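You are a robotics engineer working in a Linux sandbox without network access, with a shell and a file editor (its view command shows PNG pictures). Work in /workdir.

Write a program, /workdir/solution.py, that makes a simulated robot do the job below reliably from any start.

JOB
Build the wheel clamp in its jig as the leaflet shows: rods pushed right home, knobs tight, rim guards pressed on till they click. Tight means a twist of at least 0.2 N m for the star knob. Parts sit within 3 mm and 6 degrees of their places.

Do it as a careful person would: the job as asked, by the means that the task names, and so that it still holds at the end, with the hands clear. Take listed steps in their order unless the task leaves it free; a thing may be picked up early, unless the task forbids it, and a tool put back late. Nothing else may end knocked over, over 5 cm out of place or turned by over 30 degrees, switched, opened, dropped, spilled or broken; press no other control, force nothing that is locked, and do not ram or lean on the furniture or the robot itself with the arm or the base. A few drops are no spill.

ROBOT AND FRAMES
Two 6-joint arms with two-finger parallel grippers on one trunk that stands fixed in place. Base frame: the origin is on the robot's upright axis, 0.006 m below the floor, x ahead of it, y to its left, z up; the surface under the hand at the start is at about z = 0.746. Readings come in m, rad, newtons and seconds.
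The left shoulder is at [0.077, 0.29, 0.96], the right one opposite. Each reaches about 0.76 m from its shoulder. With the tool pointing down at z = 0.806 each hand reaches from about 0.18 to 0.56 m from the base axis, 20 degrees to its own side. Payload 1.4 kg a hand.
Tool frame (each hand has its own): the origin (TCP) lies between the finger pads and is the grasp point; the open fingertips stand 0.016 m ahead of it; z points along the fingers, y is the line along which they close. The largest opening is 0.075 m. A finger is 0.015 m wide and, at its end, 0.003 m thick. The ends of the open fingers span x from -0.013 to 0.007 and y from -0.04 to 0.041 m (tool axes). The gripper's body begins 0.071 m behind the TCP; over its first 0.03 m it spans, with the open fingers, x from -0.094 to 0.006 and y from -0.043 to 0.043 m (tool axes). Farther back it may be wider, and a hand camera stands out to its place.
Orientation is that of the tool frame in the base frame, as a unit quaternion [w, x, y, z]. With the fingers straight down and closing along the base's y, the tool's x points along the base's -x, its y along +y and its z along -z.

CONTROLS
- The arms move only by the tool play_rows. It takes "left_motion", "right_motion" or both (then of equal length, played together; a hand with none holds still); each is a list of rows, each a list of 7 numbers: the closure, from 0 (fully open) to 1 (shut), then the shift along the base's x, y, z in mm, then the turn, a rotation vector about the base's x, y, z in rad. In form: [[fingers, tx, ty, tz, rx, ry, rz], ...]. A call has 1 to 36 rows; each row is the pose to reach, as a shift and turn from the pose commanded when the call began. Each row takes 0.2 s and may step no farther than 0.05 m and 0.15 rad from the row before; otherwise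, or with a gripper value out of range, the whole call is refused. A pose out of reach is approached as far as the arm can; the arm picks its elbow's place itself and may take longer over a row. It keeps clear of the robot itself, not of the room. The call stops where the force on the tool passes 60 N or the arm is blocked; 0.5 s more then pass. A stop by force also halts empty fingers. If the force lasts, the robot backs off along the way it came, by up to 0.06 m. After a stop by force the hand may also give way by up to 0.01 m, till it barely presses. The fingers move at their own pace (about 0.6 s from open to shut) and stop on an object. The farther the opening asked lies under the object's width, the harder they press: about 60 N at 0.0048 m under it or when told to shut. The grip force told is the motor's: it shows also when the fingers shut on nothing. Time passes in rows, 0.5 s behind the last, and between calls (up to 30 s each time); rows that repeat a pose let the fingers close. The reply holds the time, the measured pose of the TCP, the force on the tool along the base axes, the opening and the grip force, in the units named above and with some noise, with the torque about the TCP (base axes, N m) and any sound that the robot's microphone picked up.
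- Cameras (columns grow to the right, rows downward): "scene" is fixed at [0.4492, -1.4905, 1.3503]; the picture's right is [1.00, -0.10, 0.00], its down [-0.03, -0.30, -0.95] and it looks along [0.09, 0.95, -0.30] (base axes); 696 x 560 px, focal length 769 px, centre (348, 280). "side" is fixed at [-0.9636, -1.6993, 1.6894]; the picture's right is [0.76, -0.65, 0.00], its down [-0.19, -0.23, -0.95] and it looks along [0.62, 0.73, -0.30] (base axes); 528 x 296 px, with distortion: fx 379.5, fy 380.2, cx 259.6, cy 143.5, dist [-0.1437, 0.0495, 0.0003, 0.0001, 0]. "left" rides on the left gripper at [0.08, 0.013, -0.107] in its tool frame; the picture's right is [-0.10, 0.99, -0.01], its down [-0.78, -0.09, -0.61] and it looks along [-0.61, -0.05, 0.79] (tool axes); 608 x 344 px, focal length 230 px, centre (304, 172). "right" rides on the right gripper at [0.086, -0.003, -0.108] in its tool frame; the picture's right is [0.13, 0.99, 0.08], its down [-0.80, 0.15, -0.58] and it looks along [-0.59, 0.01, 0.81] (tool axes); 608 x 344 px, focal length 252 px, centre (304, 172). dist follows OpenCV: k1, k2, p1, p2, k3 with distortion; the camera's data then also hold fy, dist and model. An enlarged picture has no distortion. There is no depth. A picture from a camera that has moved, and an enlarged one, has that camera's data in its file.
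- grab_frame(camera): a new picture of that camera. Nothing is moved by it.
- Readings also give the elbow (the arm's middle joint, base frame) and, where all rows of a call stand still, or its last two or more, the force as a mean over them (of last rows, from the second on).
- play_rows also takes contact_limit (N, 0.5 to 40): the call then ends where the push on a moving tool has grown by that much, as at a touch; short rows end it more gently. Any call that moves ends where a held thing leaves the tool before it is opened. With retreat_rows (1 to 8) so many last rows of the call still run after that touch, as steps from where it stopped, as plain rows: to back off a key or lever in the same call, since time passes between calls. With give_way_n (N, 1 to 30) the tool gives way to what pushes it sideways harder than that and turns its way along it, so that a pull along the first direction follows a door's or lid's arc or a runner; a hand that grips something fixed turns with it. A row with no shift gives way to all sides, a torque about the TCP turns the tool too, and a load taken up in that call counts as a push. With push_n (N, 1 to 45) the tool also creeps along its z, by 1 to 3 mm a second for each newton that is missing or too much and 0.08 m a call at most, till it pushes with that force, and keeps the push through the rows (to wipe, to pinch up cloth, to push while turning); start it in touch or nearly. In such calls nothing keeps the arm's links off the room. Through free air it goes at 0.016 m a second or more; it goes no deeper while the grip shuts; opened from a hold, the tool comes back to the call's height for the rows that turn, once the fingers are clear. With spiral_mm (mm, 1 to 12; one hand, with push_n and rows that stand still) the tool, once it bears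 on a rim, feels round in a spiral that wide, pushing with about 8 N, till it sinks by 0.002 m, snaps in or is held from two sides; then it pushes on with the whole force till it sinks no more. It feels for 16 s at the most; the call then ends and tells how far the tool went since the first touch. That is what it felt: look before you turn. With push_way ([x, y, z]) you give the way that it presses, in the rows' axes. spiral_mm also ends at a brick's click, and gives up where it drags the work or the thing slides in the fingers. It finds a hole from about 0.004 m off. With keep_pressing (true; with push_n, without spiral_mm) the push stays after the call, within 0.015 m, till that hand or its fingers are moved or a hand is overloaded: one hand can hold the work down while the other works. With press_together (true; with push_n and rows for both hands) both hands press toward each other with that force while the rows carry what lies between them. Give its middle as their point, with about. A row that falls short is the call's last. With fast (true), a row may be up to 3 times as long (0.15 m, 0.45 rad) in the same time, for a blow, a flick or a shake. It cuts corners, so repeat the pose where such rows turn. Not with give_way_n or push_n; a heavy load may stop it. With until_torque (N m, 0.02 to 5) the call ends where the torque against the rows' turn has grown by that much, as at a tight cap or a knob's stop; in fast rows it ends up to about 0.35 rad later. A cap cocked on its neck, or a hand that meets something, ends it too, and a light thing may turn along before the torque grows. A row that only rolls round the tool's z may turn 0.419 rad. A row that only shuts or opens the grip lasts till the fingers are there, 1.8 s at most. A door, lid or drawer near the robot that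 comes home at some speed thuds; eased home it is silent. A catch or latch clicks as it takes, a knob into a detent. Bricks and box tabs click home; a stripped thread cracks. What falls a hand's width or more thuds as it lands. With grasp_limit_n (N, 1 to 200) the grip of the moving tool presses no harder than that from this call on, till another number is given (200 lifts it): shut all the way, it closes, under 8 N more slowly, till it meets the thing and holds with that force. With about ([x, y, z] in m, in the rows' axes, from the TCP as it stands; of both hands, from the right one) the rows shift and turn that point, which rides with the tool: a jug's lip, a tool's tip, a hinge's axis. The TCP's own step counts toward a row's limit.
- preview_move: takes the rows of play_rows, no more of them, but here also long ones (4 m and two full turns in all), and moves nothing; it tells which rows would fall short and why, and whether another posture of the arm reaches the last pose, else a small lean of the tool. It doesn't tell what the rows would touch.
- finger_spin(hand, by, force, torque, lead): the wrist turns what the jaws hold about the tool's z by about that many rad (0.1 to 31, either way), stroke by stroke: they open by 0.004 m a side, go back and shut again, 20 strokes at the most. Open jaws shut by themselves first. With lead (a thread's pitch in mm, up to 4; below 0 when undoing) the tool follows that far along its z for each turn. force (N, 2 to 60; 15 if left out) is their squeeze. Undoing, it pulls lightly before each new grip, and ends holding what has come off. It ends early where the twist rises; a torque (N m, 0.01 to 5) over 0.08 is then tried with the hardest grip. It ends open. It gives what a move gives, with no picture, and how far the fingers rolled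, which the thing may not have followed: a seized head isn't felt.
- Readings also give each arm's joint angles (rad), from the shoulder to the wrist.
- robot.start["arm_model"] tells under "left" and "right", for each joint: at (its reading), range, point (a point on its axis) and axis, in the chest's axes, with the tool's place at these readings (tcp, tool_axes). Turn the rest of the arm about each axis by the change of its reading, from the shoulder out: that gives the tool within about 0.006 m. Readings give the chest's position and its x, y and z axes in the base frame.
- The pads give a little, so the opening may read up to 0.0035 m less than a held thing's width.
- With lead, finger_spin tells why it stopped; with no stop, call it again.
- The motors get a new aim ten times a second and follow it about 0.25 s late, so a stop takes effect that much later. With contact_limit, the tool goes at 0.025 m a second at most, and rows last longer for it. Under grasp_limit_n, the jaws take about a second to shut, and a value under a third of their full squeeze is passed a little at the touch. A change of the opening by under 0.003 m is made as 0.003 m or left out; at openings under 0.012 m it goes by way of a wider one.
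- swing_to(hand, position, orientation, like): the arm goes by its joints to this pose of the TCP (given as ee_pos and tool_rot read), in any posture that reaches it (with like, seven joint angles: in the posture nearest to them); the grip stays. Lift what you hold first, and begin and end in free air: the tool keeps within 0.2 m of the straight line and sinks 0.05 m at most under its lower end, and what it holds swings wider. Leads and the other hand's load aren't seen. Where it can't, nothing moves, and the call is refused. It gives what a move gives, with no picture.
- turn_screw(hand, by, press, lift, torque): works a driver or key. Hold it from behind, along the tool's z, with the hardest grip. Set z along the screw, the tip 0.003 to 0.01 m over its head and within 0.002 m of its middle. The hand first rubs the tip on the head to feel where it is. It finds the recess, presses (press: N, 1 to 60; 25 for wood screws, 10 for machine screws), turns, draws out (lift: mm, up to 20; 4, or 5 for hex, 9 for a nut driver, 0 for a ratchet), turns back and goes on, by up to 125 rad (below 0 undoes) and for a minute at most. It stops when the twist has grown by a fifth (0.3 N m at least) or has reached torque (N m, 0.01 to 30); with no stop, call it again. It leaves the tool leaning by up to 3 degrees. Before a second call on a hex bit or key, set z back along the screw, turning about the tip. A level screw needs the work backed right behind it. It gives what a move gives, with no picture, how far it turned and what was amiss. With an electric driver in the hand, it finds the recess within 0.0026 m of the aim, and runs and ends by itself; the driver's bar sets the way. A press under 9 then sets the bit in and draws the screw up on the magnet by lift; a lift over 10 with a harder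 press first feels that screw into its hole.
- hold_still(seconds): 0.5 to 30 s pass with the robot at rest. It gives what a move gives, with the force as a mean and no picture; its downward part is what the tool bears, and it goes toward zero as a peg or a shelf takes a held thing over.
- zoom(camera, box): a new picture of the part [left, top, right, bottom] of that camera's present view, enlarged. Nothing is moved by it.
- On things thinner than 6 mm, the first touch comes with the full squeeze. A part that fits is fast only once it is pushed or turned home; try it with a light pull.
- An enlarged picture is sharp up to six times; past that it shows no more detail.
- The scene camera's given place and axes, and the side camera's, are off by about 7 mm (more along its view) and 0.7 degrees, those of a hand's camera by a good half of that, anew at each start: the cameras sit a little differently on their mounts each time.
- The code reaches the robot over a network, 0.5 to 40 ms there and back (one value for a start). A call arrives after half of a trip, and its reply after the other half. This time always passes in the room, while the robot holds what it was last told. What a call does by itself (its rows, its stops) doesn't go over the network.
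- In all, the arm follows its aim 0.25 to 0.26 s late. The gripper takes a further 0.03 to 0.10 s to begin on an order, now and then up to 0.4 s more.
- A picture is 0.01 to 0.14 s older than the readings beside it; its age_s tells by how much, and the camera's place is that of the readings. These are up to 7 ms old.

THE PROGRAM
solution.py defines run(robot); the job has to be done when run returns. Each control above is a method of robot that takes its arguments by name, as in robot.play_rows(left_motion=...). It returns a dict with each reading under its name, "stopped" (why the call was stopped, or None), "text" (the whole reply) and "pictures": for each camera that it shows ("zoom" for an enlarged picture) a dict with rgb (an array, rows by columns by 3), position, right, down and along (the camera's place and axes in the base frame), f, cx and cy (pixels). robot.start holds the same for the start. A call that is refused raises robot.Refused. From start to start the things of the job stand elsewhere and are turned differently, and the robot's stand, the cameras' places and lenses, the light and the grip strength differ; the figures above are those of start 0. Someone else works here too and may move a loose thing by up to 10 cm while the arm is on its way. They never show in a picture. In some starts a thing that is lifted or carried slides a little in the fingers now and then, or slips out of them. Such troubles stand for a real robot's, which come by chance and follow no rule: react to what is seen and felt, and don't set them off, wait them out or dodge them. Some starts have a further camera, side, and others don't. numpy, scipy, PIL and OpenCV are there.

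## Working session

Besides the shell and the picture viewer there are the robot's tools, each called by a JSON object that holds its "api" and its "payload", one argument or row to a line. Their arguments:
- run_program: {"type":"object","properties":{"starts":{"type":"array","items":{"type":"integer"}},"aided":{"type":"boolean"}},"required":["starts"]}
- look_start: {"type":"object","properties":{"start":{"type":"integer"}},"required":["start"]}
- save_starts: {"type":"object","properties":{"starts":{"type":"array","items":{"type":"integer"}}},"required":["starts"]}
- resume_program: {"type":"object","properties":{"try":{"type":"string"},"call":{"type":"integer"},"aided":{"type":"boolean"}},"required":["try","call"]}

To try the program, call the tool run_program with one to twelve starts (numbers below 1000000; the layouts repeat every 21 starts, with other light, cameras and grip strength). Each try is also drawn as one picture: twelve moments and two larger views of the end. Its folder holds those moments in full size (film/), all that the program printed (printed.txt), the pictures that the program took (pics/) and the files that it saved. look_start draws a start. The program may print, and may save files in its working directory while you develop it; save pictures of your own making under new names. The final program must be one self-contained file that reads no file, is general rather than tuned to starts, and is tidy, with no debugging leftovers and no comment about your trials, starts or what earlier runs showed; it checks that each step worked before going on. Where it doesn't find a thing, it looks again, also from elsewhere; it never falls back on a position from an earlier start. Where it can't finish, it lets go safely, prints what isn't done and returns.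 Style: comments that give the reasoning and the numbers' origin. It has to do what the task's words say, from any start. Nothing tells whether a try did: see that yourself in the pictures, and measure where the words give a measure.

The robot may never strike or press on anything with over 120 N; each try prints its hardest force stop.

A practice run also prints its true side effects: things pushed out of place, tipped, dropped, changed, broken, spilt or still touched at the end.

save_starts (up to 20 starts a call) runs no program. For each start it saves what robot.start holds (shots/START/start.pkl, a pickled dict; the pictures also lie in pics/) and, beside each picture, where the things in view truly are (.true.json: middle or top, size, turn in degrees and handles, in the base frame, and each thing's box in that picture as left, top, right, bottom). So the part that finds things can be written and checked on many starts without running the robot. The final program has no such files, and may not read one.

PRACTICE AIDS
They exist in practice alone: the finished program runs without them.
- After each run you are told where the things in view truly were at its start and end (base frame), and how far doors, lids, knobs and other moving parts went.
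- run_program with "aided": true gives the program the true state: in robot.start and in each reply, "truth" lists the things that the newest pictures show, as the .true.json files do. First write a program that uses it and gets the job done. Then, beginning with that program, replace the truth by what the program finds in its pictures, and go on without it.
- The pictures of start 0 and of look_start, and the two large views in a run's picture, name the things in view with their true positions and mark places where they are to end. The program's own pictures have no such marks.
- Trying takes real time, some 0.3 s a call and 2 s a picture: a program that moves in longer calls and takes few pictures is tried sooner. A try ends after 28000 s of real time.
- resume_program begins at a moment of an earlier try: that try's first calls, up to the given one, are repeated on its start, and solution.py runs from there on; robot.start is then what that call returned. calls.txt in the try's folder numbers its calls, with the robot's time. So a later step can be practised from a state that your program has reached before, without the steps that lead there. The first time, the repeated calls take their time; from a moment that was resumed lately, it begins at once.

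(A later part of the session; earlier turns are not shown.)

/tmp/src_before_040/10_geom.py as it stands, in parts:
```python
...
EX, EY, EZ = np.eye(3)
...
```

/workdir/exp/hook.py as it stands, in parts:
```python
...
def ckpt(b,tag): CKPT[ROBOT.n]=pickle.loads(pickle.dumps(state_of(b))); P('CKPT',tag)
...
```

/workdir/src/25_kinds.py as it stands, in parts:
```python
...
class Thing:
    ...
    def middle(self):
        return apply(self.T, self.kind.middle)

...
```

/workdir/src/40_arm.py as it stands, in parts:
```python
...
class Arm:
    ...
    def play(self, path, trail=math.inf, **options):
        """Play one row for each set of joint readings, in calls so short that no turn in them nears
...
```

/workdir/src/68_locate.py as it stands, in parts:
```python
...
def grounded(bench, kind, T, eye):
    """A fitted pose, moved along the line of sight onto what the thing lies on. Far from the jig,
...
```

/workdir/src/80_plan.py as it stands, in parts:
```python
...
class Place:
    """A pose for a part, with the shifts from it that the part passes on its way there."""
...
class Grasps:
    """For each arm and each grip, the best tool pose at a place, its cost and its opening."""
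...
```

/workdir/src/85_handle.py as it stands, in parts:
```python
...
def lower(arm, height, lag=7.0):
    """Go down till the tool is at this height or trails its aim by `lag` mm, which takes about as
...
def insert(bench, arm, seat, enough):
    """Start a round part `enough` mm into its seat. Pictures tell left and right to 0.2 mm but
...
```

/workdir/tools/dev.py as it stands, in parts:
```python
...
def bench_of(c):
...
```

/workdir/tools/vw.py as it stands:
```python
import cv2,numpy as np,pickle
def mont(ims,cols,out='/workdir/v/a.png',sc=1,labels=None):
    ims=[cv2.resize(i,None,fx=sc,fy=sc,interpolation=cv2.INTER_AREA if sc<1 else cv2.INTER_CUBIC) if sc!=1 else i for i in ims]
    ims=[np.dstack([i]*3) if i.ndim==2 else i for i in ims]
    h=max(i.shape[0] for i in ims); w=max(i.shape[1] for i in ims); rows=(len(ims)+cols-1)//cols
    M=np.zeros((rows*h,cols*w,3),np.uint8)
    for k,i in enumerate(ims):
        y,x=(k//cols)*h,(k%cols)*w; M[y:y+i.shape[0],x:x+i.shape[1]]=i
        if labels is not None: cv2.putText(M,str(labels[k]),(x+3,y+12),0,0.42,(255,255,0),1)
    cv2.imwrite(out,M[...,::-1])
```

{"api": "run_program", "payload": {
  "starts": [22,23,27,29,31,32,34,35]
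}}

```text
start 22: the program ran to its end; ended at 1805 s after 1228 calls; force stops 0; side effects: none; picture: runs/045_start22/film.png
truly, at the start (base frame, m): end bracket middle [0.699, 0.427, 0.753], turned 97.0 degrees; head carriage middle [0.501, 0.58, 0.76], turned -75.0 degrees; sliding bracket middle [0.648, 0.597, 0.76], turned -32.0 degrees; guide rod middle [0.378, 0.202, 0.757], turned 175.0 degrees; guide rod middle [0.428, 0.197, 0.757], turned 175.0 degrees; clamp claw middle [0.461, 0.126, 0.77], turned -68.0 degrees; clamp claw middle [0.514, -0.215, 0.77], turned 114.0 degrees; clamp claw middle [0.49, -0.051, 0.77], turned -16.0 degrees; clamp claw middle [0.687, -0.219, 0.77], turned -6.0 degrees; star knob middle [0.729, 0.008, 0.752], turned -172.0 degrees; star knob middle [0.615, -0.188, 0.752], turned 137.0 degrees; rim guard middle [0.343, -0.008, 0.746], turned -115.0 degrees; rim guard middle [0.348, -0.141, 0.756], turned -103.0 degrees; rim guard middle [0.413, -0.299, 0.746], turned -109.0 degrees; rim guard middle [0.366, -0.336, 0.746], turned 6.0 degrees
truly, at the end (base frame, m): end bracket middle [0.581, 0.321, 0.787], turned -95.0 degrees; head carriage middle [0.569, 0.19, 0.794], turned -95.0 degrees; sliding bracket middle [0.558, 0.061, 0.794], turned -95.0 degrees; guide rod middle [0.607, 0.165, 0.786], turned -5.0 degrees; guide rod middle [0.527, 0.171, 0.786], turned 175.0 degrees; clamp claw middle [0.658, 0.313, 0.815], turned -78.0 degrees; clamp claw middle [0.502, 0.326, 0.815], turned 47.0 degrees; clamp claw middle [0.635, 0.054, 0.815], turned -56.0 degrees; clamp claw middle [0.48, 0.068, 0.815], turned -10.0 degrees; star knob middle [0.558, 0.061, 0.818], turned 175.0 degrees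; star knob middle [0.569, 0.19, 0.818], turned -111.0 degrees; rim guard middle [0.635, 0.054, 0.848], turned 125.0 degrees; rim guard middle [0.658, 0.313, 0.848], turned 10.0 degrees; rim guard middle [0.48, 0.068, 0.848], turned 153.0 degrees; rim guard middle [0.502, 0.326, 0.848], turned -175.0 degrees

start 23: the program ran to its end; ended at 2078 s after 1348 calls; force stops 0; side effects: none; picture: runs/045_start23/film.png
truly, at the start (base frame, m): end bracket middle [0.663, 0.159, 0.757], turned -19.0 degrees; head carriage middle [0.365, 0.48, 0.764], turned 179.0 degrees; sliding bracket middle [0.495, 0.393, 0.764], turned 158.0 degrees; guide rod middle [0.316, 0.148, 0.749], turned 180.0 degrees; guide rod middle [0.393, 0.106, 0.762], turned 178.0 degrees; clamp claw middle [0.545, 0.076, 0.781], turned -173.0 degrees; clamp claw middle [0.412, -0.452, 0.773], turned -79.0 degrees; clamp claw middle [0.452, -0.089, 0.773], turned 169.0 degrees; clamp claw middle [0.549, -0.273, 0.773], turned -98.0 degrees; star knob middle [0.666, -0.079, 0.757], turned -121.0 degrees; star knob middle [0.629, -0.147, 0.757], turned -159.0 degrees; rim guard middle [0.348, -0.1, 0.751], turned 137.0 degrees; rim guard middle [0.335, -0.235, 0.759], turned 8.0 degrees; rim guard middle [0.352, -0.193, 0.761], turned -94.0 degrees; rim guard middle [0.355, -0.266, 0.761], turned -115.0 degrees
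truly, at the end (base frame, m): end bracket middle [0.542, 0.243, 0.789], turned -92.0 degrees; head carriage middle [0.538, 0.12, 0.796], turned 88.0 degrees; sliding bracket middle [0.533, -0.001, 0.796], turned 87.0 degrees; guide rod middle [0.574, 0.097, 0.788], turned -2.0 degrees; guide rod middle [0.5, 0.1, 0.788], turned 178.0 degrees; clamp claw middle [0.615, 0.239, 0.816], turned -108.0 degrees; clamp claw middle [0.46, 0.003, 0.816], turned 69.0 degrees; clamp claw middle [0.606, -0.005, 0.816], turned -167.0 degrees; clamp claw middle [0.47, 0.245, 0.816], turned -101.0 degrees; star knob middle [0.533, -0.001, 0.819], turned -137.0 degrees; star knob middle [0.538, 0.12, 0.819], turned -166.0 degrees; rim guard middle [0.47, 0.245, 0.846], turned 97.0 degrees; rim guard middle [0.46, 0.003, 0.846], turned -65.0 degrees; rim guard middle [0.606, -0.005, 0.846], turned -63.0 degrees; rim guard middle [0.615, 0.239, 0.846], turned -108.0 degrees

start 27: the program ran to its end; ended at 1147 s after 722 calls; force stops 0; side effects: none; picture: runs/045_start27/film.png
truly, at the start (base frame, m): end bracket middle [0.54, 0.393, 0.756], turned -16.0 degrees; head carriage middle [0.416, 0.374, 0.762], turned -170.0 degrees; sliding bracket middle [0.73, 0.433, 0.762], turned -16.0 degrees; guide rod middle [0.387, 0.071, 0.747], turned -179.0 degrees; guide rod middle [0.514, 0.073, 0.747], turned 180.0 degrees; clamp claw middle [0.713, -0.314, 0.772], turned -150.0 degrees; clamp claw middle [0.441, -0.183, 0.779], turned 71.0 degrees; clamp claw middle [0.772, -0.239, 0.772], turned 0.0 degrees; clamp claw middle [0.55, -0.311, 0.772], turned -13.0 degrees; star knob middle [0.755, -0.068, 0.755], turned 93.0 degrees; star knob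 middle [0.637, -0.154, 0.755], turned -152.0 degrees; rim guard middle [0.382, -0.226, 0.749], turned -109.0 degrees; rim guard middle [0.428, -0.308, 0.757], turned -65.0 degrees; rim guard middle [0.394, -0.28, 0.749], turned -104.0 degrees; rim guard middle [0.43, -0.474, 0.749], turned 134.0 degrees
truly, at the end (base frame, m): end bracket middle [0.61, 0.234, 0.788], turned -89.0 degrees; head carriage middle [0.612, 0.108, 0.794], turned 90.0 degrees; sliding bracket middle [0.614, -0.014, 0.794], turned -89.0 degrees; guide rod middle [0.65, 0.088, 0.787], turned 1.0 degrees; guide rod middle [0.575, 0.087, 0.787], turned -179.0 degrees; clamp claw middle [0.713, -0.314, 0.772], turned -150.0 degrees; clamp claw middle [0.441, -0.183, 0.779], turned 71.0 degrees; clamp claw middle [0.772, -0.239, 0.772], turned 0.0 degrees; clamp claw middle [0.55, -0.311, 0.772], turned -13.0 degrees; star knob middle [0.73, -0.11, 0.756], turned 110.0 degrees; star knob middle [0.612, 0.108, 0.818], turned -5.0 degrees; rim guard middle [0.382, -0.226, 0.749], turned -109.0 degrees; rim guard middle [0.428, -0.308, 0.757], turned -65.0 degrees; rim guard middle [0.394, -0.28, 0.749], turned -104.0 degrees; rim guard middle [0.43, -0.474, 0.749], turned 134.0 degrees

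start 29: the program ran to its end; ended at 2019 s after 1361 calls; force stops 0; side effects: none; picture: runs/045_start29/film.png
truly, at the start (base frame, m): end bracket middle [0.666, 0.368, 0.754], turned 148.0 degrees; head carriage middle [0.426, 0.538, 0.761], turned 78.0 degrees; sliding bracket middle [0.459, 0.358, 0.761], turned -74.0 degrees; guide rod middle [0.3, 0.119, 0.759], turned -2.0 degrees; guide rod middle [0.36, 0.113, 0.754], turned -93.0 degrees; clamp claw middle [0.245, -0.399, 0.771], turned 123.0 degrees; clamp claw middle [0.259, 0.123, 0.771], turned -54.0 degrees; clamp claw middle [0.561, -0.174, 0.771], turned -171.0 degrees; clamp claw middle [0.431, -0.338, 0.771], turned 68.0 degrees; star knob middle [0.609, 0.01, 0.754], turned 95.0 degrees; star knob middle [0.576, -0.123, 0.754], turned -168.0 degrees; rim guard middle [0.271, -0.082, 0.748], turned 161.0 degrees; rim guard middle [0.257, -0.213, 0.748], turned -22.0 degrees; rim guard middle [0.241, -0.257, 0.748], turned 35.0 degrees; rim guard middle [0.256, -0.344, 0.748], turned -17.0 degrees
truly, at the end (base frame, m): end bracket middle [0.495, 0.245, 0.787], turned -92.0 degrees; head carriage middle [0.491, 0.119, 0.794], turned 88.0 degrees; sliding bracket middle [0.488, -0.006, 0.794], turned -92.0 degrees; guide rod middle [0.452, 0.098, 0.786], turned -2.0 degrees; guide rod middle [0.529, 0.096, 0.786], turned 178.0 degrees; clamp claw middle [0.413, -0.004, 0.815], turned -118.0 degrees; clamp claw middle [0.57, 0.242, 0.815], turned -163.0 degrees; clamp claw middle [0.563, -0.008, 0.815], turned -169.0 degrees; clamp claw middle [0.42, 0.246, 0.815], turned 65.0 degrees; star knob middle [0.491, 0.119, 0.817], turned -174.0 degrees; star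 knob middle [0.488, -0.006, 0.817], turned -113.0 degrees; rim guard middle [0.57, 0.242, 0.846], turned 120.0 degrees; rim guard middle [0.42, 0.246, 0.846], turned 154.0 degrees; rim guard middle [0.413, -0.004, 0.846], turned -33.0 degrees; rim guard middle [0.563, -0.008, 0.846], turned -104.0 degrees

start 31: the program ran to its end; ended at 2690 s after 1792 calls; force stops 1, the hardest at 60 N; side effects: wc guard2 on the floor; picture: runs/045_start31/film.png
truly, at the start (base frame, m): end bracket middle [0.38, 0.405, 0.755], turned -12.0 degrees; head carriage middle [0.293, 0.28, 0.761], turned -172.0 degrees; sliding bracket middle [0.592, 0.355, 0.761], turned 106.0 degrees; guide rod middle [0.259, 0.016, 0.759], turned 175.0 degrees; guide rod middle [0.347, -0.029, 0.746], turned 175.0 degrees; clamp claw middle [0.486, -0.345, 0.771], turned -160.0 degrees; clamp claw middle [0.589, -0.344, 0.771], turned 135.0 degrees; clamp claw middle [0.389, -0.475, 0.771], turned -144.0 degrees; clamp claw middle [0.423, -0.242, 0.771], turned 27.0 degrees; star knob middle [0.495, -0.278, 0.754], turned -57.0 degrees; star knob middle [0.423, -0.37, 0.754], turned 22.0 degrees; rim guard middle [0.239, -0.175, 0.748], turned -142.0 degrees; rim guard middle [0.251, -0.239, 0.758], turned -108.0 degrees; rim guard middle [0.188, -0.281, 0.748], turned -109.0 degrees; rim guard middle [0.222, -0.452, 0.75], turned -80.0 degrees
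truly, at the end (base frame, m): end bracket middle [0.38, 0.405, 0.755], turned -12.0 degrees; head carriage middle [0.293, 0.28, 0.761], turned -172.0 degrees; sliding bracket middle [0.592, 0.355, 0.761], turned 106.0 degrees; guide rod middle [0.259, 0.016, 0.759], turned 175.0 degrees; guide rod middle [0.347, -0.029, 0.746], turned 175.0 degrees; clamp claw middle [0.486, -0.345, 0.771], turned -160.0 degrees; clamp claw middle [0.589, -0.344, 0.771], turned 135.0 degrees; clamp claw middle [0.389, -0.475, 0.771], turned -144.0 degrees; clamp claw middle [0.423, -0.242, 0.771], turned 27.0 degrees; star knob middle [0.495, -0.278, 0.754], turned -57.0 degrees; star knob middle [0.423, -0.37, 0.754], turned 22.0 degrees; rim guard middle [0.239, -0.175, 0.748], turned -142.0 degrees; rim guard middle [0.251, -0.239, 0.758], turned -108.0 degrees; rim guard middle [0.222, -0.452, 0.75], turned -80.0 degrees

start 32: the program ran to its end; ended at 1750 s after 1129 calls; force stops 0; side effects: none; picture: runs/045_start32/film.png
truly, at the start (base frame, m): end bracket middle [0.734, 0.126, 0.757], turned 102.0 degrees; head carriage middle [0.46, 0.256, 0.764], turned -33.0 degrees; sliding bracket middle [0.736, 0.271, 0.764], turned -108.0 degrees; guide rod middle [0.351, -0.042, 0.748], turned -4.0 degrees; guide rod middle [0.428, -0.056, 0.762], turned -5.0 degrees; clamp claw middle [0.432, -0.281, 0.773], turned -167.0 degrees; clamp claw middle [0.463, -0.092, 0.773], turned 165.0 degrees; clamp claw middle [0.5, -0.329, 0.773], turned 21.0 degrees; clamp claw middle [0.364, -0.249, 0.773], turned -175.0 degrees; star knob middle [0.597, -0.385, 0.757], turned 7.0 degrees; star knob middle [0.547, -0.558, 0.757], turned -85.0 degrees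; rim guard middle [0.336, -0.291, 0.751], turned 119.0 degrees; rim guard middle [0.367, -0.413, 0.759], turned 111.0 degrees; rim guard middle [0.36, -0.476, 0.759], turned -157.0 degrees; rim guard middle [0.316, -0.56, 0.751], turned 155.0 degrees
truly, at the end (base frame, m): end bracket middle [0.583, 0.06, 0.789], turned -96.0 degrees; head carriage middle [0.571, -0.065, 0.796], turned -96.0 degrees; sliding bracket middle [0.559, -0.188, 0.796], turned -96.0 degrees; guide rod middle [0.531, -0.082, 0.789], turned 175.0 degrees; guide rod middle [0.607, -0.09, 0.789], turned -5.0 degrees; clamp claw middle [0.486, -0.18, 0.817], turned -175.0 degrees; clamp claw middle [0.657, 0.051, 0.817], turned 161.0 degrees; clamp claw middle [0.634, -0.195, 0.817], turned 20.0 degrees; clamp claw middle [0.509, 0.066, 0.817], turned -172.0 degrees; star knob middle [0.571, -0.065, 0.82], turned 19.0 degrees; star knob middle [0.559, -0.188, 0.82], turned -115.0 degrees; rim guard middle [0.657, 0.051, 0.848], turned -165.0 degrees; rim guard middle [0.509, 0.066, 0.848], turned 111.0 degrees; rim guard middle [0.634, -0.195, 0.848], turned -79.0 degrees; rim guard middle [0.486, -0.18, 0.848], turned 117.0 degrees

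start 34: the program ran to its end; ended at 1747 s after 1112 calls; force stops 0; side effects: wc rod0 is still touched; picture: runs/045_start34/film.png
truly, at the start (base frame, m): end bracket middle [0.521, 0.319, 0.756], turned 36.0 degrees; head carriage middle [0.32, 0.354, 0.763], turned 36.0 degrees; sliding bracket middle [0.354, 0.492, 0.763], turned 62.0 degrees; guide rod middle [0.213, 0.057, 0.748], turned 2.0 degrees; guide rod middle [0.327, -0.015, 0.748], turned -5.0 degrees; clamp claw middle [0.357, -0.242, 0.772], turned -123.0 degrees; clamp claw middle [0.572, 0.014, 0.772], turned -96.0 degrees; clamp claw middle [0.41, -0.197, 0.772], turned 11.0 degrees; clamp claw middle [0.422, -0.306, 0.772], turned -64.0 degrees; star knob middle [0.507, -0.132, 0.756], turned 17.0 degrees; star knob middle [0.524, -0.21, 0.756], turned -17.0 degrees; rim guard middle [0.276, -0.155, 0.75], turned 26.0 degrees; rim guard middle [0.252, -0.253, 0.759], turned -107.0 degrees; rim guard middle [0.237, -0.364, 0.758], turned 168.0 degrees; rim guard middle [0.286, -0.478, 0.75], turned 40.0 degrees
truly, at the end (base frame, m): end bracket middle [0.433, 0.177, 0.788], turned -91.0 degrees; head carriage middle [0.43, 0.055, 0.794], turned 89.0 degrees; sliding bracket middle [0.428, -0.067, 0.794], turned 89.0 degrees; guide rod middle [0.107, 0.058, 0.146], turned 177.0 degrees; guide rod middle [0.467, 0.033, 0.787], turned 179.0 degrees; clamp claw middle [0.357, -0.242, 0.772], turned -123.0 degrees; clamp claw middle [0.572, 0.014, 0.772], turned -96.0 degrees; clamp claw middle [0.41, -0.197, 0.772], turned 11.0 degrees; clamp claw middle [0.422, -0.306, 0.772], turned -64.0 degrees; star knob middle [0.507, -0.132, 0.756], turned 17.0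 degrees; star knob middle [0.524, -0.21, 0.756], turned -17.0 degrees; rim guard middle [0.276, -0.155, 0.75], turned 26.0 degrees; rim guard middle [0.228, -0.173, 0.752], turned -104.0 degrees; rim guard middle [0.268, -0.102, 0.75], turned 44.0 degrees; rim guard middle [0.286, -0.478, 0.75], turned 40.0 degrees

start 35: the program ran to its end; ended at 1880 s after 1213 calls; force stops 0; side effects: none; picture: runs/045_start35/film.png
truly, at the start (base frame, m): end bracket middle [0.527, 0.324, 0.751], turned -23.0 degrees; head carriage middle [0.314, 0.227, 0.758], turned -77.0 degrees; sliding bracket middle [0.412, 0.396, 0.758], turned 24.0 degrees; guide rod middle [0.238, 0.002, 0.743], turned 1.0 degrees; guide rod middle [0.353, -0.012, 0.743], turned 178.0 degrees; clamp claw middle [0.597, -0.341, 0.767], turned 52.0 degrees; clamp claw middle [0.637, -0.288, 0.767], turned 19.0 degrees; clamp claw middle [0.437, -0.212, 0.767], turned 59.0 degrees; clamp claw middle [0.517, -0.313, 0.767], turned -64.0 degrees; star knob middle [0.3, -0.438, 0.758], turned -140.0 degrees; star knob middle [0.448, -0.386, 0.751], turned 170.0 degrees; rim guard middle [0.284, -0.155, 0.745], turned -131.0 degrees; rim guard middle [0.245, -0.258, 0.745], turned 7.0 degrees; rim guard middle [0.367, -0.194, 0.745], turned -106.0 degrees; rim guard middle [0.4, -0.555, 0.745], turned -117.0 degrees
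truly, at the end (base frame, m): end bracket middle [0.458, 0.134, 0.783], turned -88.0 degrees; head carriage middle [0.462, 0.012, 0.79], turned -88.0 degrees; sliding bracket middle [0.466, -0.11, 0.79], turned 92.0 degrees; guide rod middle [0.425, -0.011, 0.782], turned 2.0 degrees; guide rod middle [0.5, -0.008, 0.782], turned -178.0 degrees; clamp claw middle [0.385, 0.13, 0.81], turned 89.0 degrees; clamp claw middle [0.394, -0.112, 0.81], turned 21.0 degrees; clamp claw middle [0.531, 0.135, 0.81], turned -12.0 degrees; clamp claw middle [0.539, -0.108, 0.81], turned -148.0 degrees; star knob middle [0.466, -0.11, 0.813], turned 99.0 degrees; star knob middle [0.462, 0.012, 0.813], turned 15.0 degrees; rim guard middle [0.385, 0.13, 0.841], turned 169.0 degrees; rim guard middle [0.394, -0.112, 0.841], turned 159.0 degrees; rim guard middle [0.539, -0.108, 0.841], turned -99.0 degrees; rim guard middle [0.531, 0.135, 0.841], turned -147.0 degrees
```

```bash
cd /workdir; tools/sm 045 | cut -c1-300; tools/lg 045 27 0 9999 'move|DRAG|TROUBLE|dragged' 130 | head -30
```

```text
== 22: 15/15 done; last ('1226', '1797', 'rim guard on the near claw of the sliding bracket') end ('1228', '1805') missed 1 again 0 stir 0 snap 4 thud 0 moves 22
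== 23: 15/15 done; last ('1346', '2070', 'rim guard on the near claw of the sliding bracket') end ('1348', '2078') missed 3 again 0 stir 0 snap 4 thud 0 moves 28
     208 out of the left arm's reach | 210 a end bracket lies where no grip serves | 229 out of the left arm's reach | 231 a end bracket lies where no grip serves | 268 a end bracket did not stay where it was put
== 27: 6/15 done; last ('658', '1032', 'star knob of the head carriage') end ('722', '1147') missed 0 again 0 stir 0 snap 0 thud 0 moves 12
     170 out of the right arm's reach | 678 a star knob lies where no grip serves+++++
== 29: 15/15 done; last ('1360', '2013', 'rim guard on the near claw of the sliding bracket') end ('1361', '2019') missed 8 again 0 stir 0 snap 4 thud 0 moves 24
== 31: 0/15 done; last ('135', '247', 'stock') end ('1792', '2690') missed 0 again 0 stir 0 snap 0 thud 2 moves 2
     144 the right arm did not get there (stopped in row 1 (right hand): the force on the tool passed its limit at 60 N (the readings are from after the stop); | 148 a rim guard is gone from its place | 295 a rim guard was not found+++++++++++
== 32: 15/15 done; last ('1128', '1743', 'rim guard on the near claw of the sliding bracket') end ('1129', '1750') missed 0 again 0 stir 0 snap 4 thud 0 moves 21
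== 34: 4/15 done; last ('372', '623', 'far guide rod') end ('1112', '1747') missed 0 again 0 stir 0 snap 0 thud 1 moves 10
     180 a end bracket is gone from its place | 401 a guide rod did not follow the fingers | 557 a guide rod was not found++++
== 35: 15/15 done; last ('1212', '1877', 'rim guard on the near claw of the sliding bracket') end ('1213', '1880') missed 2 again 0 stir 0 snap 4 thud 0 moves 21
[138] move star knob [639. -162. 750.] right 4.0 30 30 to [510. -130. 735.]
[160] move star knob [757. -73. 750.] right 6.5 58 58 to [729. -101. 735.]
[170] TROUBLE out of the right arm's reach
[173] move star knob [758. -71. 751.] right 3.1 53 53 to [756. -111. 737.]
[175] move end bracket [543. 387. 750.] left 4.4 25 25 to end bracket
[204] move head carriage [419. 370. 757.] left 6.0 35 35 to head carriage
[238] move sliding bracket [733. 429. 757.] left 11.7 55 ROUGH
[258] move sliding bracket [585. 412. 757.] left 9.2 45 45 to sliding bracket
[291] move guide rod [391. 62. 742.] right 5.2 10 31 to far guide rod
[296] move guide rod [388. 69. 742.] right 5.2 10 31 to far guide rod
[358] move guide rod [512. 67. 742.] right 5.9 22 22 to near guide rod
[428] move star knob [511. -129. 750.] left 6.6 40 40 to star knob of the head carriage
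[658] move star knob [757. -72. 750.] right 15.8 64 64 to [757. -112. 735.]
[668] DRAG [-0. -40. 0.]
[671] dragged 20.2 [4.2 0.5 0.1]
[678] TROUBLE a star knob lies where no grip serves
[689] TROUBLE a star knob lies where no grip serves
[697] TROUBLE a star knob lies where no grip serves
[705] TROUBLE a star knob lies where no grip serves
[713] TROUBLE a star knob lies where no grip serves
[721] TROUBLE a star knob lies where no grip serves
```

```bash
cd /workdir && tools/lg 045 31 125 200 . 150 | head -24; echo; tools/lg 045 34 0 9999 'CKPT far guide' ; grep -A22 "CKPT far guide" runs/045_start34/printed.txt | sed -E 's/  +/ /g' | cut -c1-150
```

```text
[125] locate clamp claw 0.55 298 [-1.3 0.57 2.31 0.35 -0.45 -0. ] dz 2.6 None
[127] locate clamp claw 0.44 288 [-2.11 -1.04 2.95 -0.34 1.53 0. ] dz 3.1 None
[129] locate clamp claw 0.48 299 [-1.93 -0.26 2.04 -0.58 0.19 0. ] dz 2.1 None
[131] locate clamp claw 0.50 296 [-2.65 -1.17 2.54 -0.1 1. -0. ] dz 1.9 None
[133] locate star knob 0.65 294 [-0.67 -1.19 1.42 0.66 0.53 -0.42] dz 1.1 None
[135] locate star knob 0.69 293 [-0.68 0.9 0.98 0.52 0.19 0.23] dz -0.2 None
[135] CKPT stock
[135] move rim guard [183. -282. 749.] right 8.2 23 ROUGH
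[137] locate rim guard 0.57 400 [-0.84 1.82 2.12 -0. 0. -0.05] dz 2.1 None
[140] locate rim guard 0.57 400 [0.46 0.15 0.7 0. -0. 0.05] dz 2.8 None
[143] locate rim guard 0.52 327 [-0.27 0.05 -0.4 -0. 0. -0.32] dz 2.4 None
 #144 play_rows ['stopped in row 1 (right hand): the force on the tool passed its limit at 60 N (the readings are from after the stop); the commanded 
[144] TROUBLE the right arm did not get there (stopped in row 1 (right hand): the force on the tool passed its limit at 60 N (the readings are from af
 #145 play_rows ['heard: thud, thud']
[146] move rim guard [182. -280. 749.] right 11.3 22 ROUGH
[148] locate rim guard 0.08 397 [-9.62 -6.6 13.04 0. 0. 15.1 ] dz 0.0 None
[148] TROUBLE a rim guard is gone from its place
[158] locate rim guard 0.62 223 [10.87 -11.3 5.53 -24.63 87.31 0. ] dz 2.2 None
[160] locate rim guard 0.60 272 [0.29 0.03 3.22 0. 0. 0. ] dz 3.2 None

[372] CKPT far guide rod
[372 623s] CKPT far guide rod
[372 623s] move guide rod [218. 55. 745.] right 5.0 25 ROUGH
[374 627s] locate guide rod 0.39 0 [-5.85 -0.26 0.13 0. 0. 0.71] dz 0.1 None
[376 632s] locate guide rod 0.37 2 [ 0.81 3.23 3.86 -0. 0. -0.13] dz 4.0 None
[376 632s] move guide rod [212. 62. 745.] right 6.1 20 20 to [237. 63. 745.]
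[378 638s] locate guide rod 0.50 0 [ 1.99 0.07 -0.05 0. -0. -0.97] dz -0.0 None
[380 642s] locate guide rod 0.49 1 [ 0.54 -3.49 1.94 -0. -0. 0.37] dz 1.9 None
[384 648s] locate guide rod 0.44 0 [ 0.13 0. -0.05 0. 0. 0.26] dz -0.0 None
[388 651s] locate guide rod 0.45 0 [ 0.05 0. -0.02 -0. -0. 0.14] dz -0.1 None
[390 653s] DRAG [24.98 1.02 -0. ]
[390 653s] lower above 2.9 behind 7.9 [ 2.5 4.7 13.4] [-0.16 0.5 ]
[395 659s] dragged 14.1 [2.1 3.3 1.6]
[397 660s] lower above 3.0 behind 2.3 [1.7 4.3 2.8] [-4.89 0.35]
 #398 play_rows ['heard: thud']
[398 661s] lower above 2.5 behind 4.0 [-0.9 -0.5 4.5] [-4.79 0.15]
[401 663s] locate guide rod 0.01 0 [0. 0. 0. 0. 0. 0.] dz -12.8 None
[401 663s] TROUBLE a guide rod did not follow the fingers
[401 663s] CKPT trouble
Trying again: a guide rod did not follow the fingers
[484 795s] locate guide rod 0.00 0 [ 0. 0. 0. -2.76 -0. 0. ] dz -1.0 None
[486 801s] locate guide rod 0.07 0 [ 0. 0. 0. -2.76 -0. 0. ] dz -1.0 None
[486 801s] locate guide rod 0.00 0 [ 0. 0. 0. -2.76 -0. 0. ] dz -1.0 None
[489 811s] locate guide rod 0.00 0 [ 0. 0. 0. -2.76 -0. 0. ] dz -1.0 None
```

```bash
cd /workdir && cat tools/tr; tools/tr 045 31 136 147; grep "#144" runs/045_start31/printed.txt; tools/show 045 31 137,140,143,148 2
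```

```text
#!/usr/bin/env python3
# tr RUN START a b name : truth of things with that name in the pictures of calls a..b
import pickle,glob,sys
a=sys.argv; last=None
for l in pickle.load(open(glob.glob(f'/workdir/runs/*{a[1]}_start{a[2]}/log.pkl')[0],'rb')):
    if int(a[3])<=l['n']<=int(a[4]):
        o=[([round(1000*x) for x in t['centre']],t['yaw'],t['tilt']) for t in l['truth'] or [] if a[5] in t['name']]
        if o!=last and o: print(l['n'],l['side'][0],o)
        last=o or last
   #144 play_rows ['stopped in row 1 (right hand): the force on the tool passed its limit at 60 N (the readings are from after the stop); the commanded pose is now the measured one']
```

View /workdir/v/a.png

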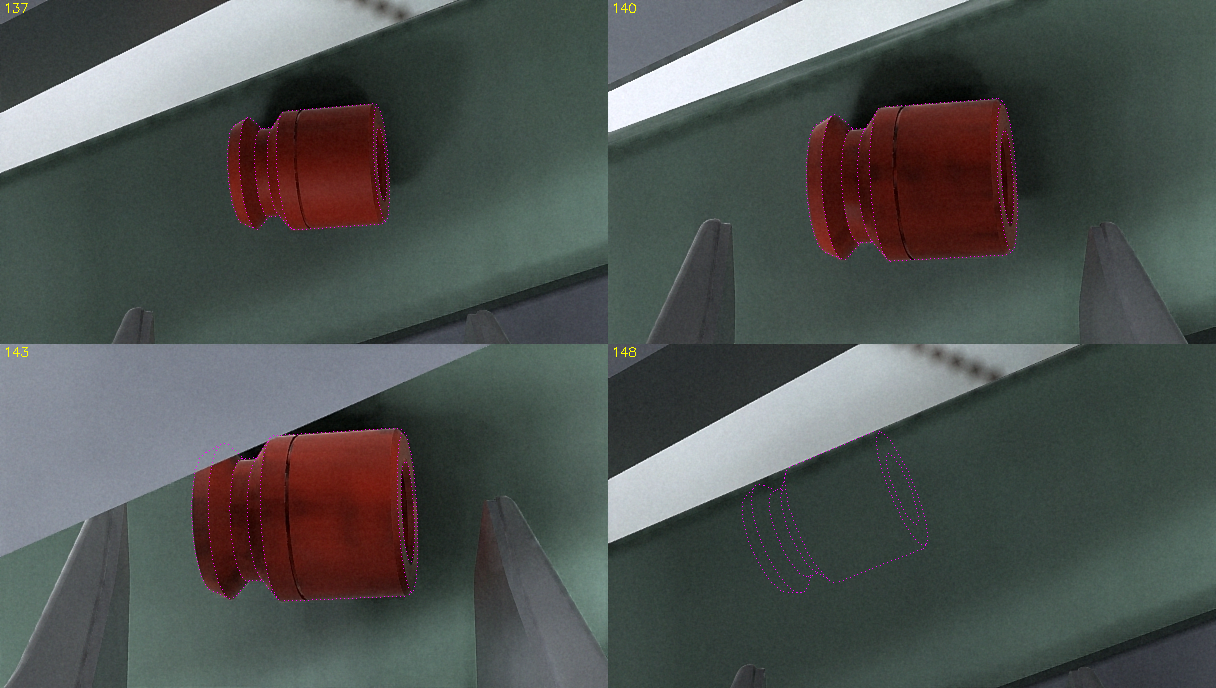

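```bash
cd /workdir && cat > tools/pf <<'E'
#!/usr/bin/env python3
# pf RUN START a b : readings, lag, force, gap
import sys,pickle,glob,numpy as np
np.set_printoptions(suppress=True,precision=1,linewidth=170)
a=sys.argv
for p in pickle.load(open(glob.glob(f'/workdir/runs/*{a[1]}_start{a[2]}/play.pkl')[0],'rb')):
    if int(a[3])<=p['n']<=int(a[4]): print(p['n'],p['side'][0],p['reading'][:3,3],'lag',(p['reading']-p['aim'])[:3,3],'F',p['force'],'gap %.1f'%p['gap'],*([np.round(p['reading'][:3,2]*100),np.round(p['reading'][:3,1]*100)] if len(a)>5 else []))
E
chmod +x tools/pf; tools/pf 045 31 136 147 1; grep -E "^14[2-6] " runs/045_start31/calls.txt; grep -h "passed its limit" runs/0[2-4]*/printed.txt | cut -c1-100; grep -l "passed its limit" runs/0[2-4]*/printed.txt; tools/pf 045 34 386 400 1; tools/show 045 34 388,395,401 3 0.66
```

```text
136 r [ 206.4 -278.8  807.8] lag [0.1 1.4 1.7] F [-0.3 -0.6  1.2] gap 37.0 [-39.  -3. -92.] [ 41.  89. -20.]
138 r [ 196.2 -279.5  783.7] lag [-0.2  0.5  1.5] F [-0.6 -0.3  1.5] gap 37.0 [-39.  -3. -92.] [ 41.  89. -20.]
139 r [ 196.  -278.9  782. ] lag [-0.2  0.3  0.8] F [-1.6 -0.4  1.9] gap 37.0 [-40.  -3. -92.] [ 41.  89. -20.]
141 r [ 192.3 -278.6  770.1] lag [0.6 0.3 1.2] F [-0.9 -1.2  0.4] gap 37.0 [-39.  -3. -92.] [ 41.  89. -20.]
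142 r [ 191.3 -278.6  769.8] lag [0.3 0.  1.7] F [ 0.5 -0.9  1. ] gap 37.0 [-40.  -3. -92.] [ 41.  89. -20.]
144 r [ 188.1 -277.2  772.3] lag [0. 0. 0.] F [ 0.8 -1.4  1.5] gap 14.0 [-41.  -2. -91.] [ 42.  88. -21.]
145 r [ 188.3 -277.4  772.2] lag [ 0.2 -0.2 -0.1] F [-0.4 -0.6  0. ] gap 27.8 [-41.  -3. -91.] [ 41.  89. -21.]
146 r [ 207.6 -277.4  809.5] lag [ 1.7 -0.2 -2.8] F [ 0.1 -0.1 -1.7] gap 27.8 [-40.  -3. -92.] [ 42.  89. -21.]
147 r [ 207.6 -280.1  805.2] lag [ 1.2 -2.1 -1.1] F [2.2 0.2 0.4] gap 36.8 [-38.  -0. -93.] [ 45.  87. -19.]
142 257.3 s play_rows
143 257.3 s zoom
144 258.4 s play_rows
145 259.1 s play_rows
146 261.2 s play_rows
   #1016 play_rows ['stops so far: 1, the hardest at 72 N', 'stopped in row 1 (right hand): the forc
[1016 1510s] TROUBLE the right arm did not get there (stopped in row 1 (right hand): the force on th
Trying again: the right arm did not get there (stopped in row 1 (right hand): the force on the tool 
   #202 play_rows ['stopped in row 1 (left hand): the force on the tool passed its limit at 60 N (th
[202 330s] TROUBLE the left arm did not get there (stopped in row 1 (left hand): the force on the to
Trying again: the left arm did not get there (stopped in row 1 (left hand): the force on the tool pa
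   #144 play_rows ['stopped in row 1 (right hand): the force on the tool passed its limit at 60 N (t
[144 258s] TROUBLE the right arm did not get there (stopped in row 1 (right hand): the force on the 
Trying again: the right arm did not get there (stopped in row 1 (right hand): the force on the tool 
runs/029_start16/printed.txt
runs/040_start0/printed.txt
runs/045_start31/printed.txt
386 r [223.3  51.8 767.2] lag [-0.3 -0.   4.4] F [1.  0.5 6.9] gap 27.0 [-38.  -4. -92.] [-92.  -8.  38.]
387 r [222.9  51.9 766.9] lag [-0.4  0.2  5.5] F [ 1.9  4.  10.5] gap 27.0 [-38.  -4. -92.] [-92.  -8.  39.]
389 r [222.8  52.  766.7] lag [-0.5  0.5  7.1] F [ 3.3  3.6 12.6] gap 26.9 [-38.  -4. -92.] [-92.  -8.  39.]
390 r [223.2  51.8 766.4] lag [-0.2  0.5  7.9] F [ 2.5  4.7 13.4] gap 26.9 [-39.  -3. -92.] [-92.  -8.  39.]
391 r [223.3  52.2 768.3] lag [0.1 0.4 0.4] F [-3.  -3.6  0.9] gap 27.2 [-39.  -3. -92.] [-92.  -7.  39.]
392 r [224.1  52.2 768.1] lag [0.9 0.4 0.2] F [-1.6 -3.3  0.7] gap 14.1 [-39.  -3. -92.] [-92.  -7.  39.]
393 r [241.3  52.  772.6] lag [-6.9 -0.8  4.7] F [-3.  -3.3  3.2] gap 14.3 [-42.  -4. -91.] [-91.  -5.  42.]
394 r [251.9  54.2 766. ] lag [-3.3  0.   2.3] F [-1.5 -1.9  1.6] gap 14.1 [-39.  -3. -92.] [-92.  -7.  39.]
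395 r [250.2  54.7 766.4] lag [-2.   1.2  0.5] F [2.1 3.3 1.6] gap 14.1 [-39.  -3. -92.] [-92.  -7.  39.]
397 r [247.3  53.8 768.2] lag [-4.9  0.3  2.3] F [1.7 4.3 2.8] gap 26.9 [-40.  -3. -92.] [-91.  -7.  40.]
398 r [247.4  53.6 767.7] lag [-4.8  0.1  4. ] F [-0.9 -0.5  4.5] gap 26.9 [-40.  -3. -92.] [-91.  -7.  40.]
399 r [247.4  53.7 767.7] lag [-4.8  0.2  4. ] F [-1.4 -0.2  5.1] gap 26.9 [-40.  -3. -92.] [-91.  -7.  40.]
400 r [250.4  55.6 802. ] lag [-1.8  2.1 -1.7] F [-0.8 -1.8 -0.2] gap 27.2 [-38.  -3. -92.] [-92.  -8.  38.]
```

View /workdir/v/a.png

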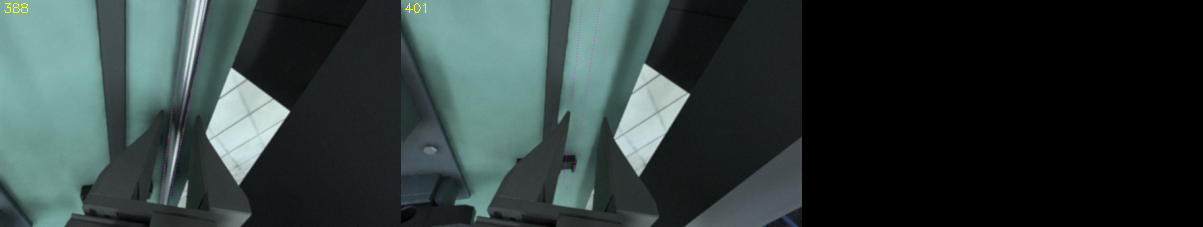

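```bash
cd /workdir && cat > tools/errs.py <<'E'
import glob,pickle
def errsets():
    S={}
    for f in sorted(glob.glob('/workdir/exp/state/*.pkl')): S[int(f.split('/')[-1][:-4])]=pickle.load(open(f,'rb'))
    for f in sorted(glob.glob('/workdir/runs/0[3-9]*/ckpt.pkl')):
        if int(f.split('/')[-2][:3])<39: continue
        C=pickle.load(open(f,'rb'))
        if C and min(C)<200 and len(C[min(C)]['things'])>18 and not C[min(C)]['done']: S[int(f.split('start')[1].split('/')[0])]=C[min(C)]
    return S
E
cat > /tmp/t6.py <<'E'
import sys; sys.path.insert(0,'/workdir/tools')
from dev import *; from errs import *
S=errsets(); E=[a for c in S.values() for a in c['arms']]; print(len(S))
for L in range(20):
    b=bench_of(S[max(k for k in S if k%21==L)]); b.unseen=0
    for t in b.things:
        if not t.loose: continue
        t.T=grounded(b,t.kind,t.T,t.middle+EZ); res=[]
        for i,c in enumerate(S.values()):
            for a,d in zip(b.arms,c['arms']): a.errors,a.told_mount=d['errors'],d['told_mount']
            r='-'
            for ch,g in zip('SRD',(t.kind.grips,t.kind.rough,t.kind.drags)):
                if len(g.poses):
                    cost=Grasps(b,t,Place(t.T),g).costs.min()
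                    if cost<1000: r=ch if r=='-' else r.upper()+ch; break
                    if cost<np.inf and r=='-': r=ch.lower()
            res.append(r)
            if i==2 and cost<3 and set(res)=={'S'} or i==7 and set(res)=={'S'}: break
        if set(res)!={'S'}: print(L,t.name,t.middle.round(),{r:res.count(r) for r in set(res)},flush=True)
E
export OMP_NUM_THREADS=1; time timeout 570 python3 /tmp/t6.py
```

```text
28
1 star knob [731.   0. 743.] {'D': 28}
2 end bracket [656. 161. 759.] {'R': 20, 'r': 8}
2 rim guard [ 343. -267.  763.] {'SR': 12, 'S': 16}
6 sliding bracket [733. 429. 757.] {'R': 21, 'D': 1, 'RD': 6}
6 star knob [757. -73. 750.] {'D': 28}
9 sliding bracket [657. 209. 762.] {'R': 28}
10 rim guard [ 183. -282.  749.] {'R': 4, 'SR': 16, 'S': 8}
10 rim guard [ 248. -240.  758.] {'SR': 10, 'S': 18}
11 end bracket [732. 127. 756.] {'R': 2, 'SR': 6, 'S': 20}
11 rim guard [ 364. -415.  758.] {'R': 28}
11 rim guard [ 358. -478.  758.] {'R': 28}
13 guide rod [218.  55. 745.] {'RD': 12, 'SR': 16}
13 rim guard [ 253. -250.  757.] {'R': 28}
13 rim guard [ 237. -362.  755.] {'SR': 9, 'S': 19}
14 guide rod [241.   0. 741.] {'SR': 9, 'S': 19}
15 sliding bracket [664. 257. 768.] {'R': 28}
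16 rim guard [ 317. -345.  747.] {'R': 13, 'SR': 15}
16 rim guard [ 314. -394.  745.] {'R': 28}
19 rim guard [ 297. -376.  750.] {'R': 28}
real	2m27.691s
user	2m23.799s
sys	0m3.724s
```

```bash
cd /workdir && tools/lg 045 27 160 175 . 150; tools/pf 045 27 161 174 1; tools/lg 045 27 658 682 . 150 | tail -15;  tools/show 045 27 162-175,672,678 3 0.66
```

```text
[160] locate star knob 0.60 295 [0.66 0.04 0.28 -0. -0. -0.3 ] dz 0.3 None
[160] move star knob [757. -73. 750.] right 6.5 58 58 to [729. -101. 735.]
[162] locate star knob 0.48 301 [-0.88 -1.91 -0.79 -0. -0. 0.37] dz -0.8 None
[166] locate star knob 0.55 278 [-0.08 0.63 -0.28 -0. -0. -0.98] dz -1.1 None
[170] locate star knob 0.52 262 [-0.51 2.63 0.82 -3.04 10.57 -0.85] dz -1.9 None
[170] TROUBLE out of the right arm's reach
[173] move star knob [758. -71. 751.] right 3.1 53 53 to [756. -111. 737.]
[175] locate star knob 0.52 301 [0.89 -0.9 -0.98 3.06 -10.56 1.03] dz 0.6 None
[175] CKPT early
[175] move end bracket [543. 387. 750.] left 4.4 25 25 to end bracket
161 r [704.2 -78.3 788.6] lag [-0.2  0.9 -0.6] F [-5.5 -0.8  1.4] gap 26.3 [ 82.  25. -52.] [47. 22. 85.]
163 r [724.7 -74.  778.7] lag [1.1 1.4 2.7] F [-6.6 -1.7  2.7] gap 26.3 [ 83.  25. -50.] [46. 21. 86.]
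164 r [724.8 -75.2 775.1] lag [1.4 0.2 2.7] F [-5.4 -2.2  2. ] gap 26.3 [ 82.  25. -51.] [47. 21. 86.]
165 r [724.3 -74.3 774.9] lag [1.1 0.3 2.6] F [-1.2  0.   1.2] gap 26.3 [ 82.  25. -51.] [47. 21. 86.]
167 r [736.1 -68.2 770.4] lag [2.2 1.4 5.2] F [-7.  -2.1  3.6] gap 26.4 [ 83.  26. -50.] [46. 21. 86.]
168 r [736.9 -68.8 770.3] lag [3.7 1.7 7.9] F [0.9 0.6 2.5] gap 26.4 [ 83.  25. -49.] [45. 21. 87.]
169 r [736.9 -67.7 770.3] lag [ 5.2  3.2 10.5] F [-4.6 -0.5  3.6] gap 26.5 [ 83.  25. -50.] [46. 19. 87.]
171 r [738.4 -67.1 773.4] lag [1.7 0.7 3. ] F [-6.1 -1.5  1. ] gap 26.3 [ 83.  25. -50.] [46. 19. 87.]
172 r [738.4 -67.1 773.5] lag [1.7 0.7 3.1] F [-3.6 -2.3  2.5] gap 26.3 [ 83.  25. -50.] [46. 19. 87.]
173 r [703.7 -78.3 787.9] lag [-0.5  0.2 -3.2] F [ 5.9  2.  -2.7] gap 26.3 [ 82.  25. -51.] [47. 19. 86.]
174 r [704.6 -58.8 794.8] lag [-0.4  1.1 -2.6] F [-0.3 -0.5 -1.7] gap 33.3 [ 82.  -1. -58.] [57. 11. 81.]
[658] host 0.48 263 [-2.27 0.84 0.54 -0.07 -0.05 -0.42] head 
[658] seated 0.57 [1.56 -0.41 0.02 -0.13 0.19 55.81] None
[658] CKPT star knob of the head carriage
[658] move star knob [757. -72. 750.] right 15.8 64 64 to [757. -112. 735.]
[661] locate star knob 0.56 206 [-1.04 1. -1.63 0. 0. 0.07] dz -1.6 None
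[665] locate star knob 0.78 73 [-0.66 -0. 0.73 0. -0. 0.11] dz -0.9 None
[668] locate star knob 0.00 0 [0. 0. 0. 0. 0. 0.] dz -0.9 None
[668] DRAG [-0. -40. 0.]
[671] dragged 20.2 [4.2 0.5 0.1]
[673] lower above 3.0 behind 1.6 [1.6 0.6 1. ] [-1.62 1.78]
[674] lower above 1.4 behind 2.9 [-2.7 0.7 2.3] [-1.72 1.68]
[675] lower above 1.0 behind 4.0 [-6.6 -1.6 4.5] [-1.12 2.18]
[678] locate star knob 0.57 299 [-9.65 -0.82 17.65 17.96 -88.45 13.04] dz -0.1 None
[678] TROUBLE a star knob lies where no grip serves
```

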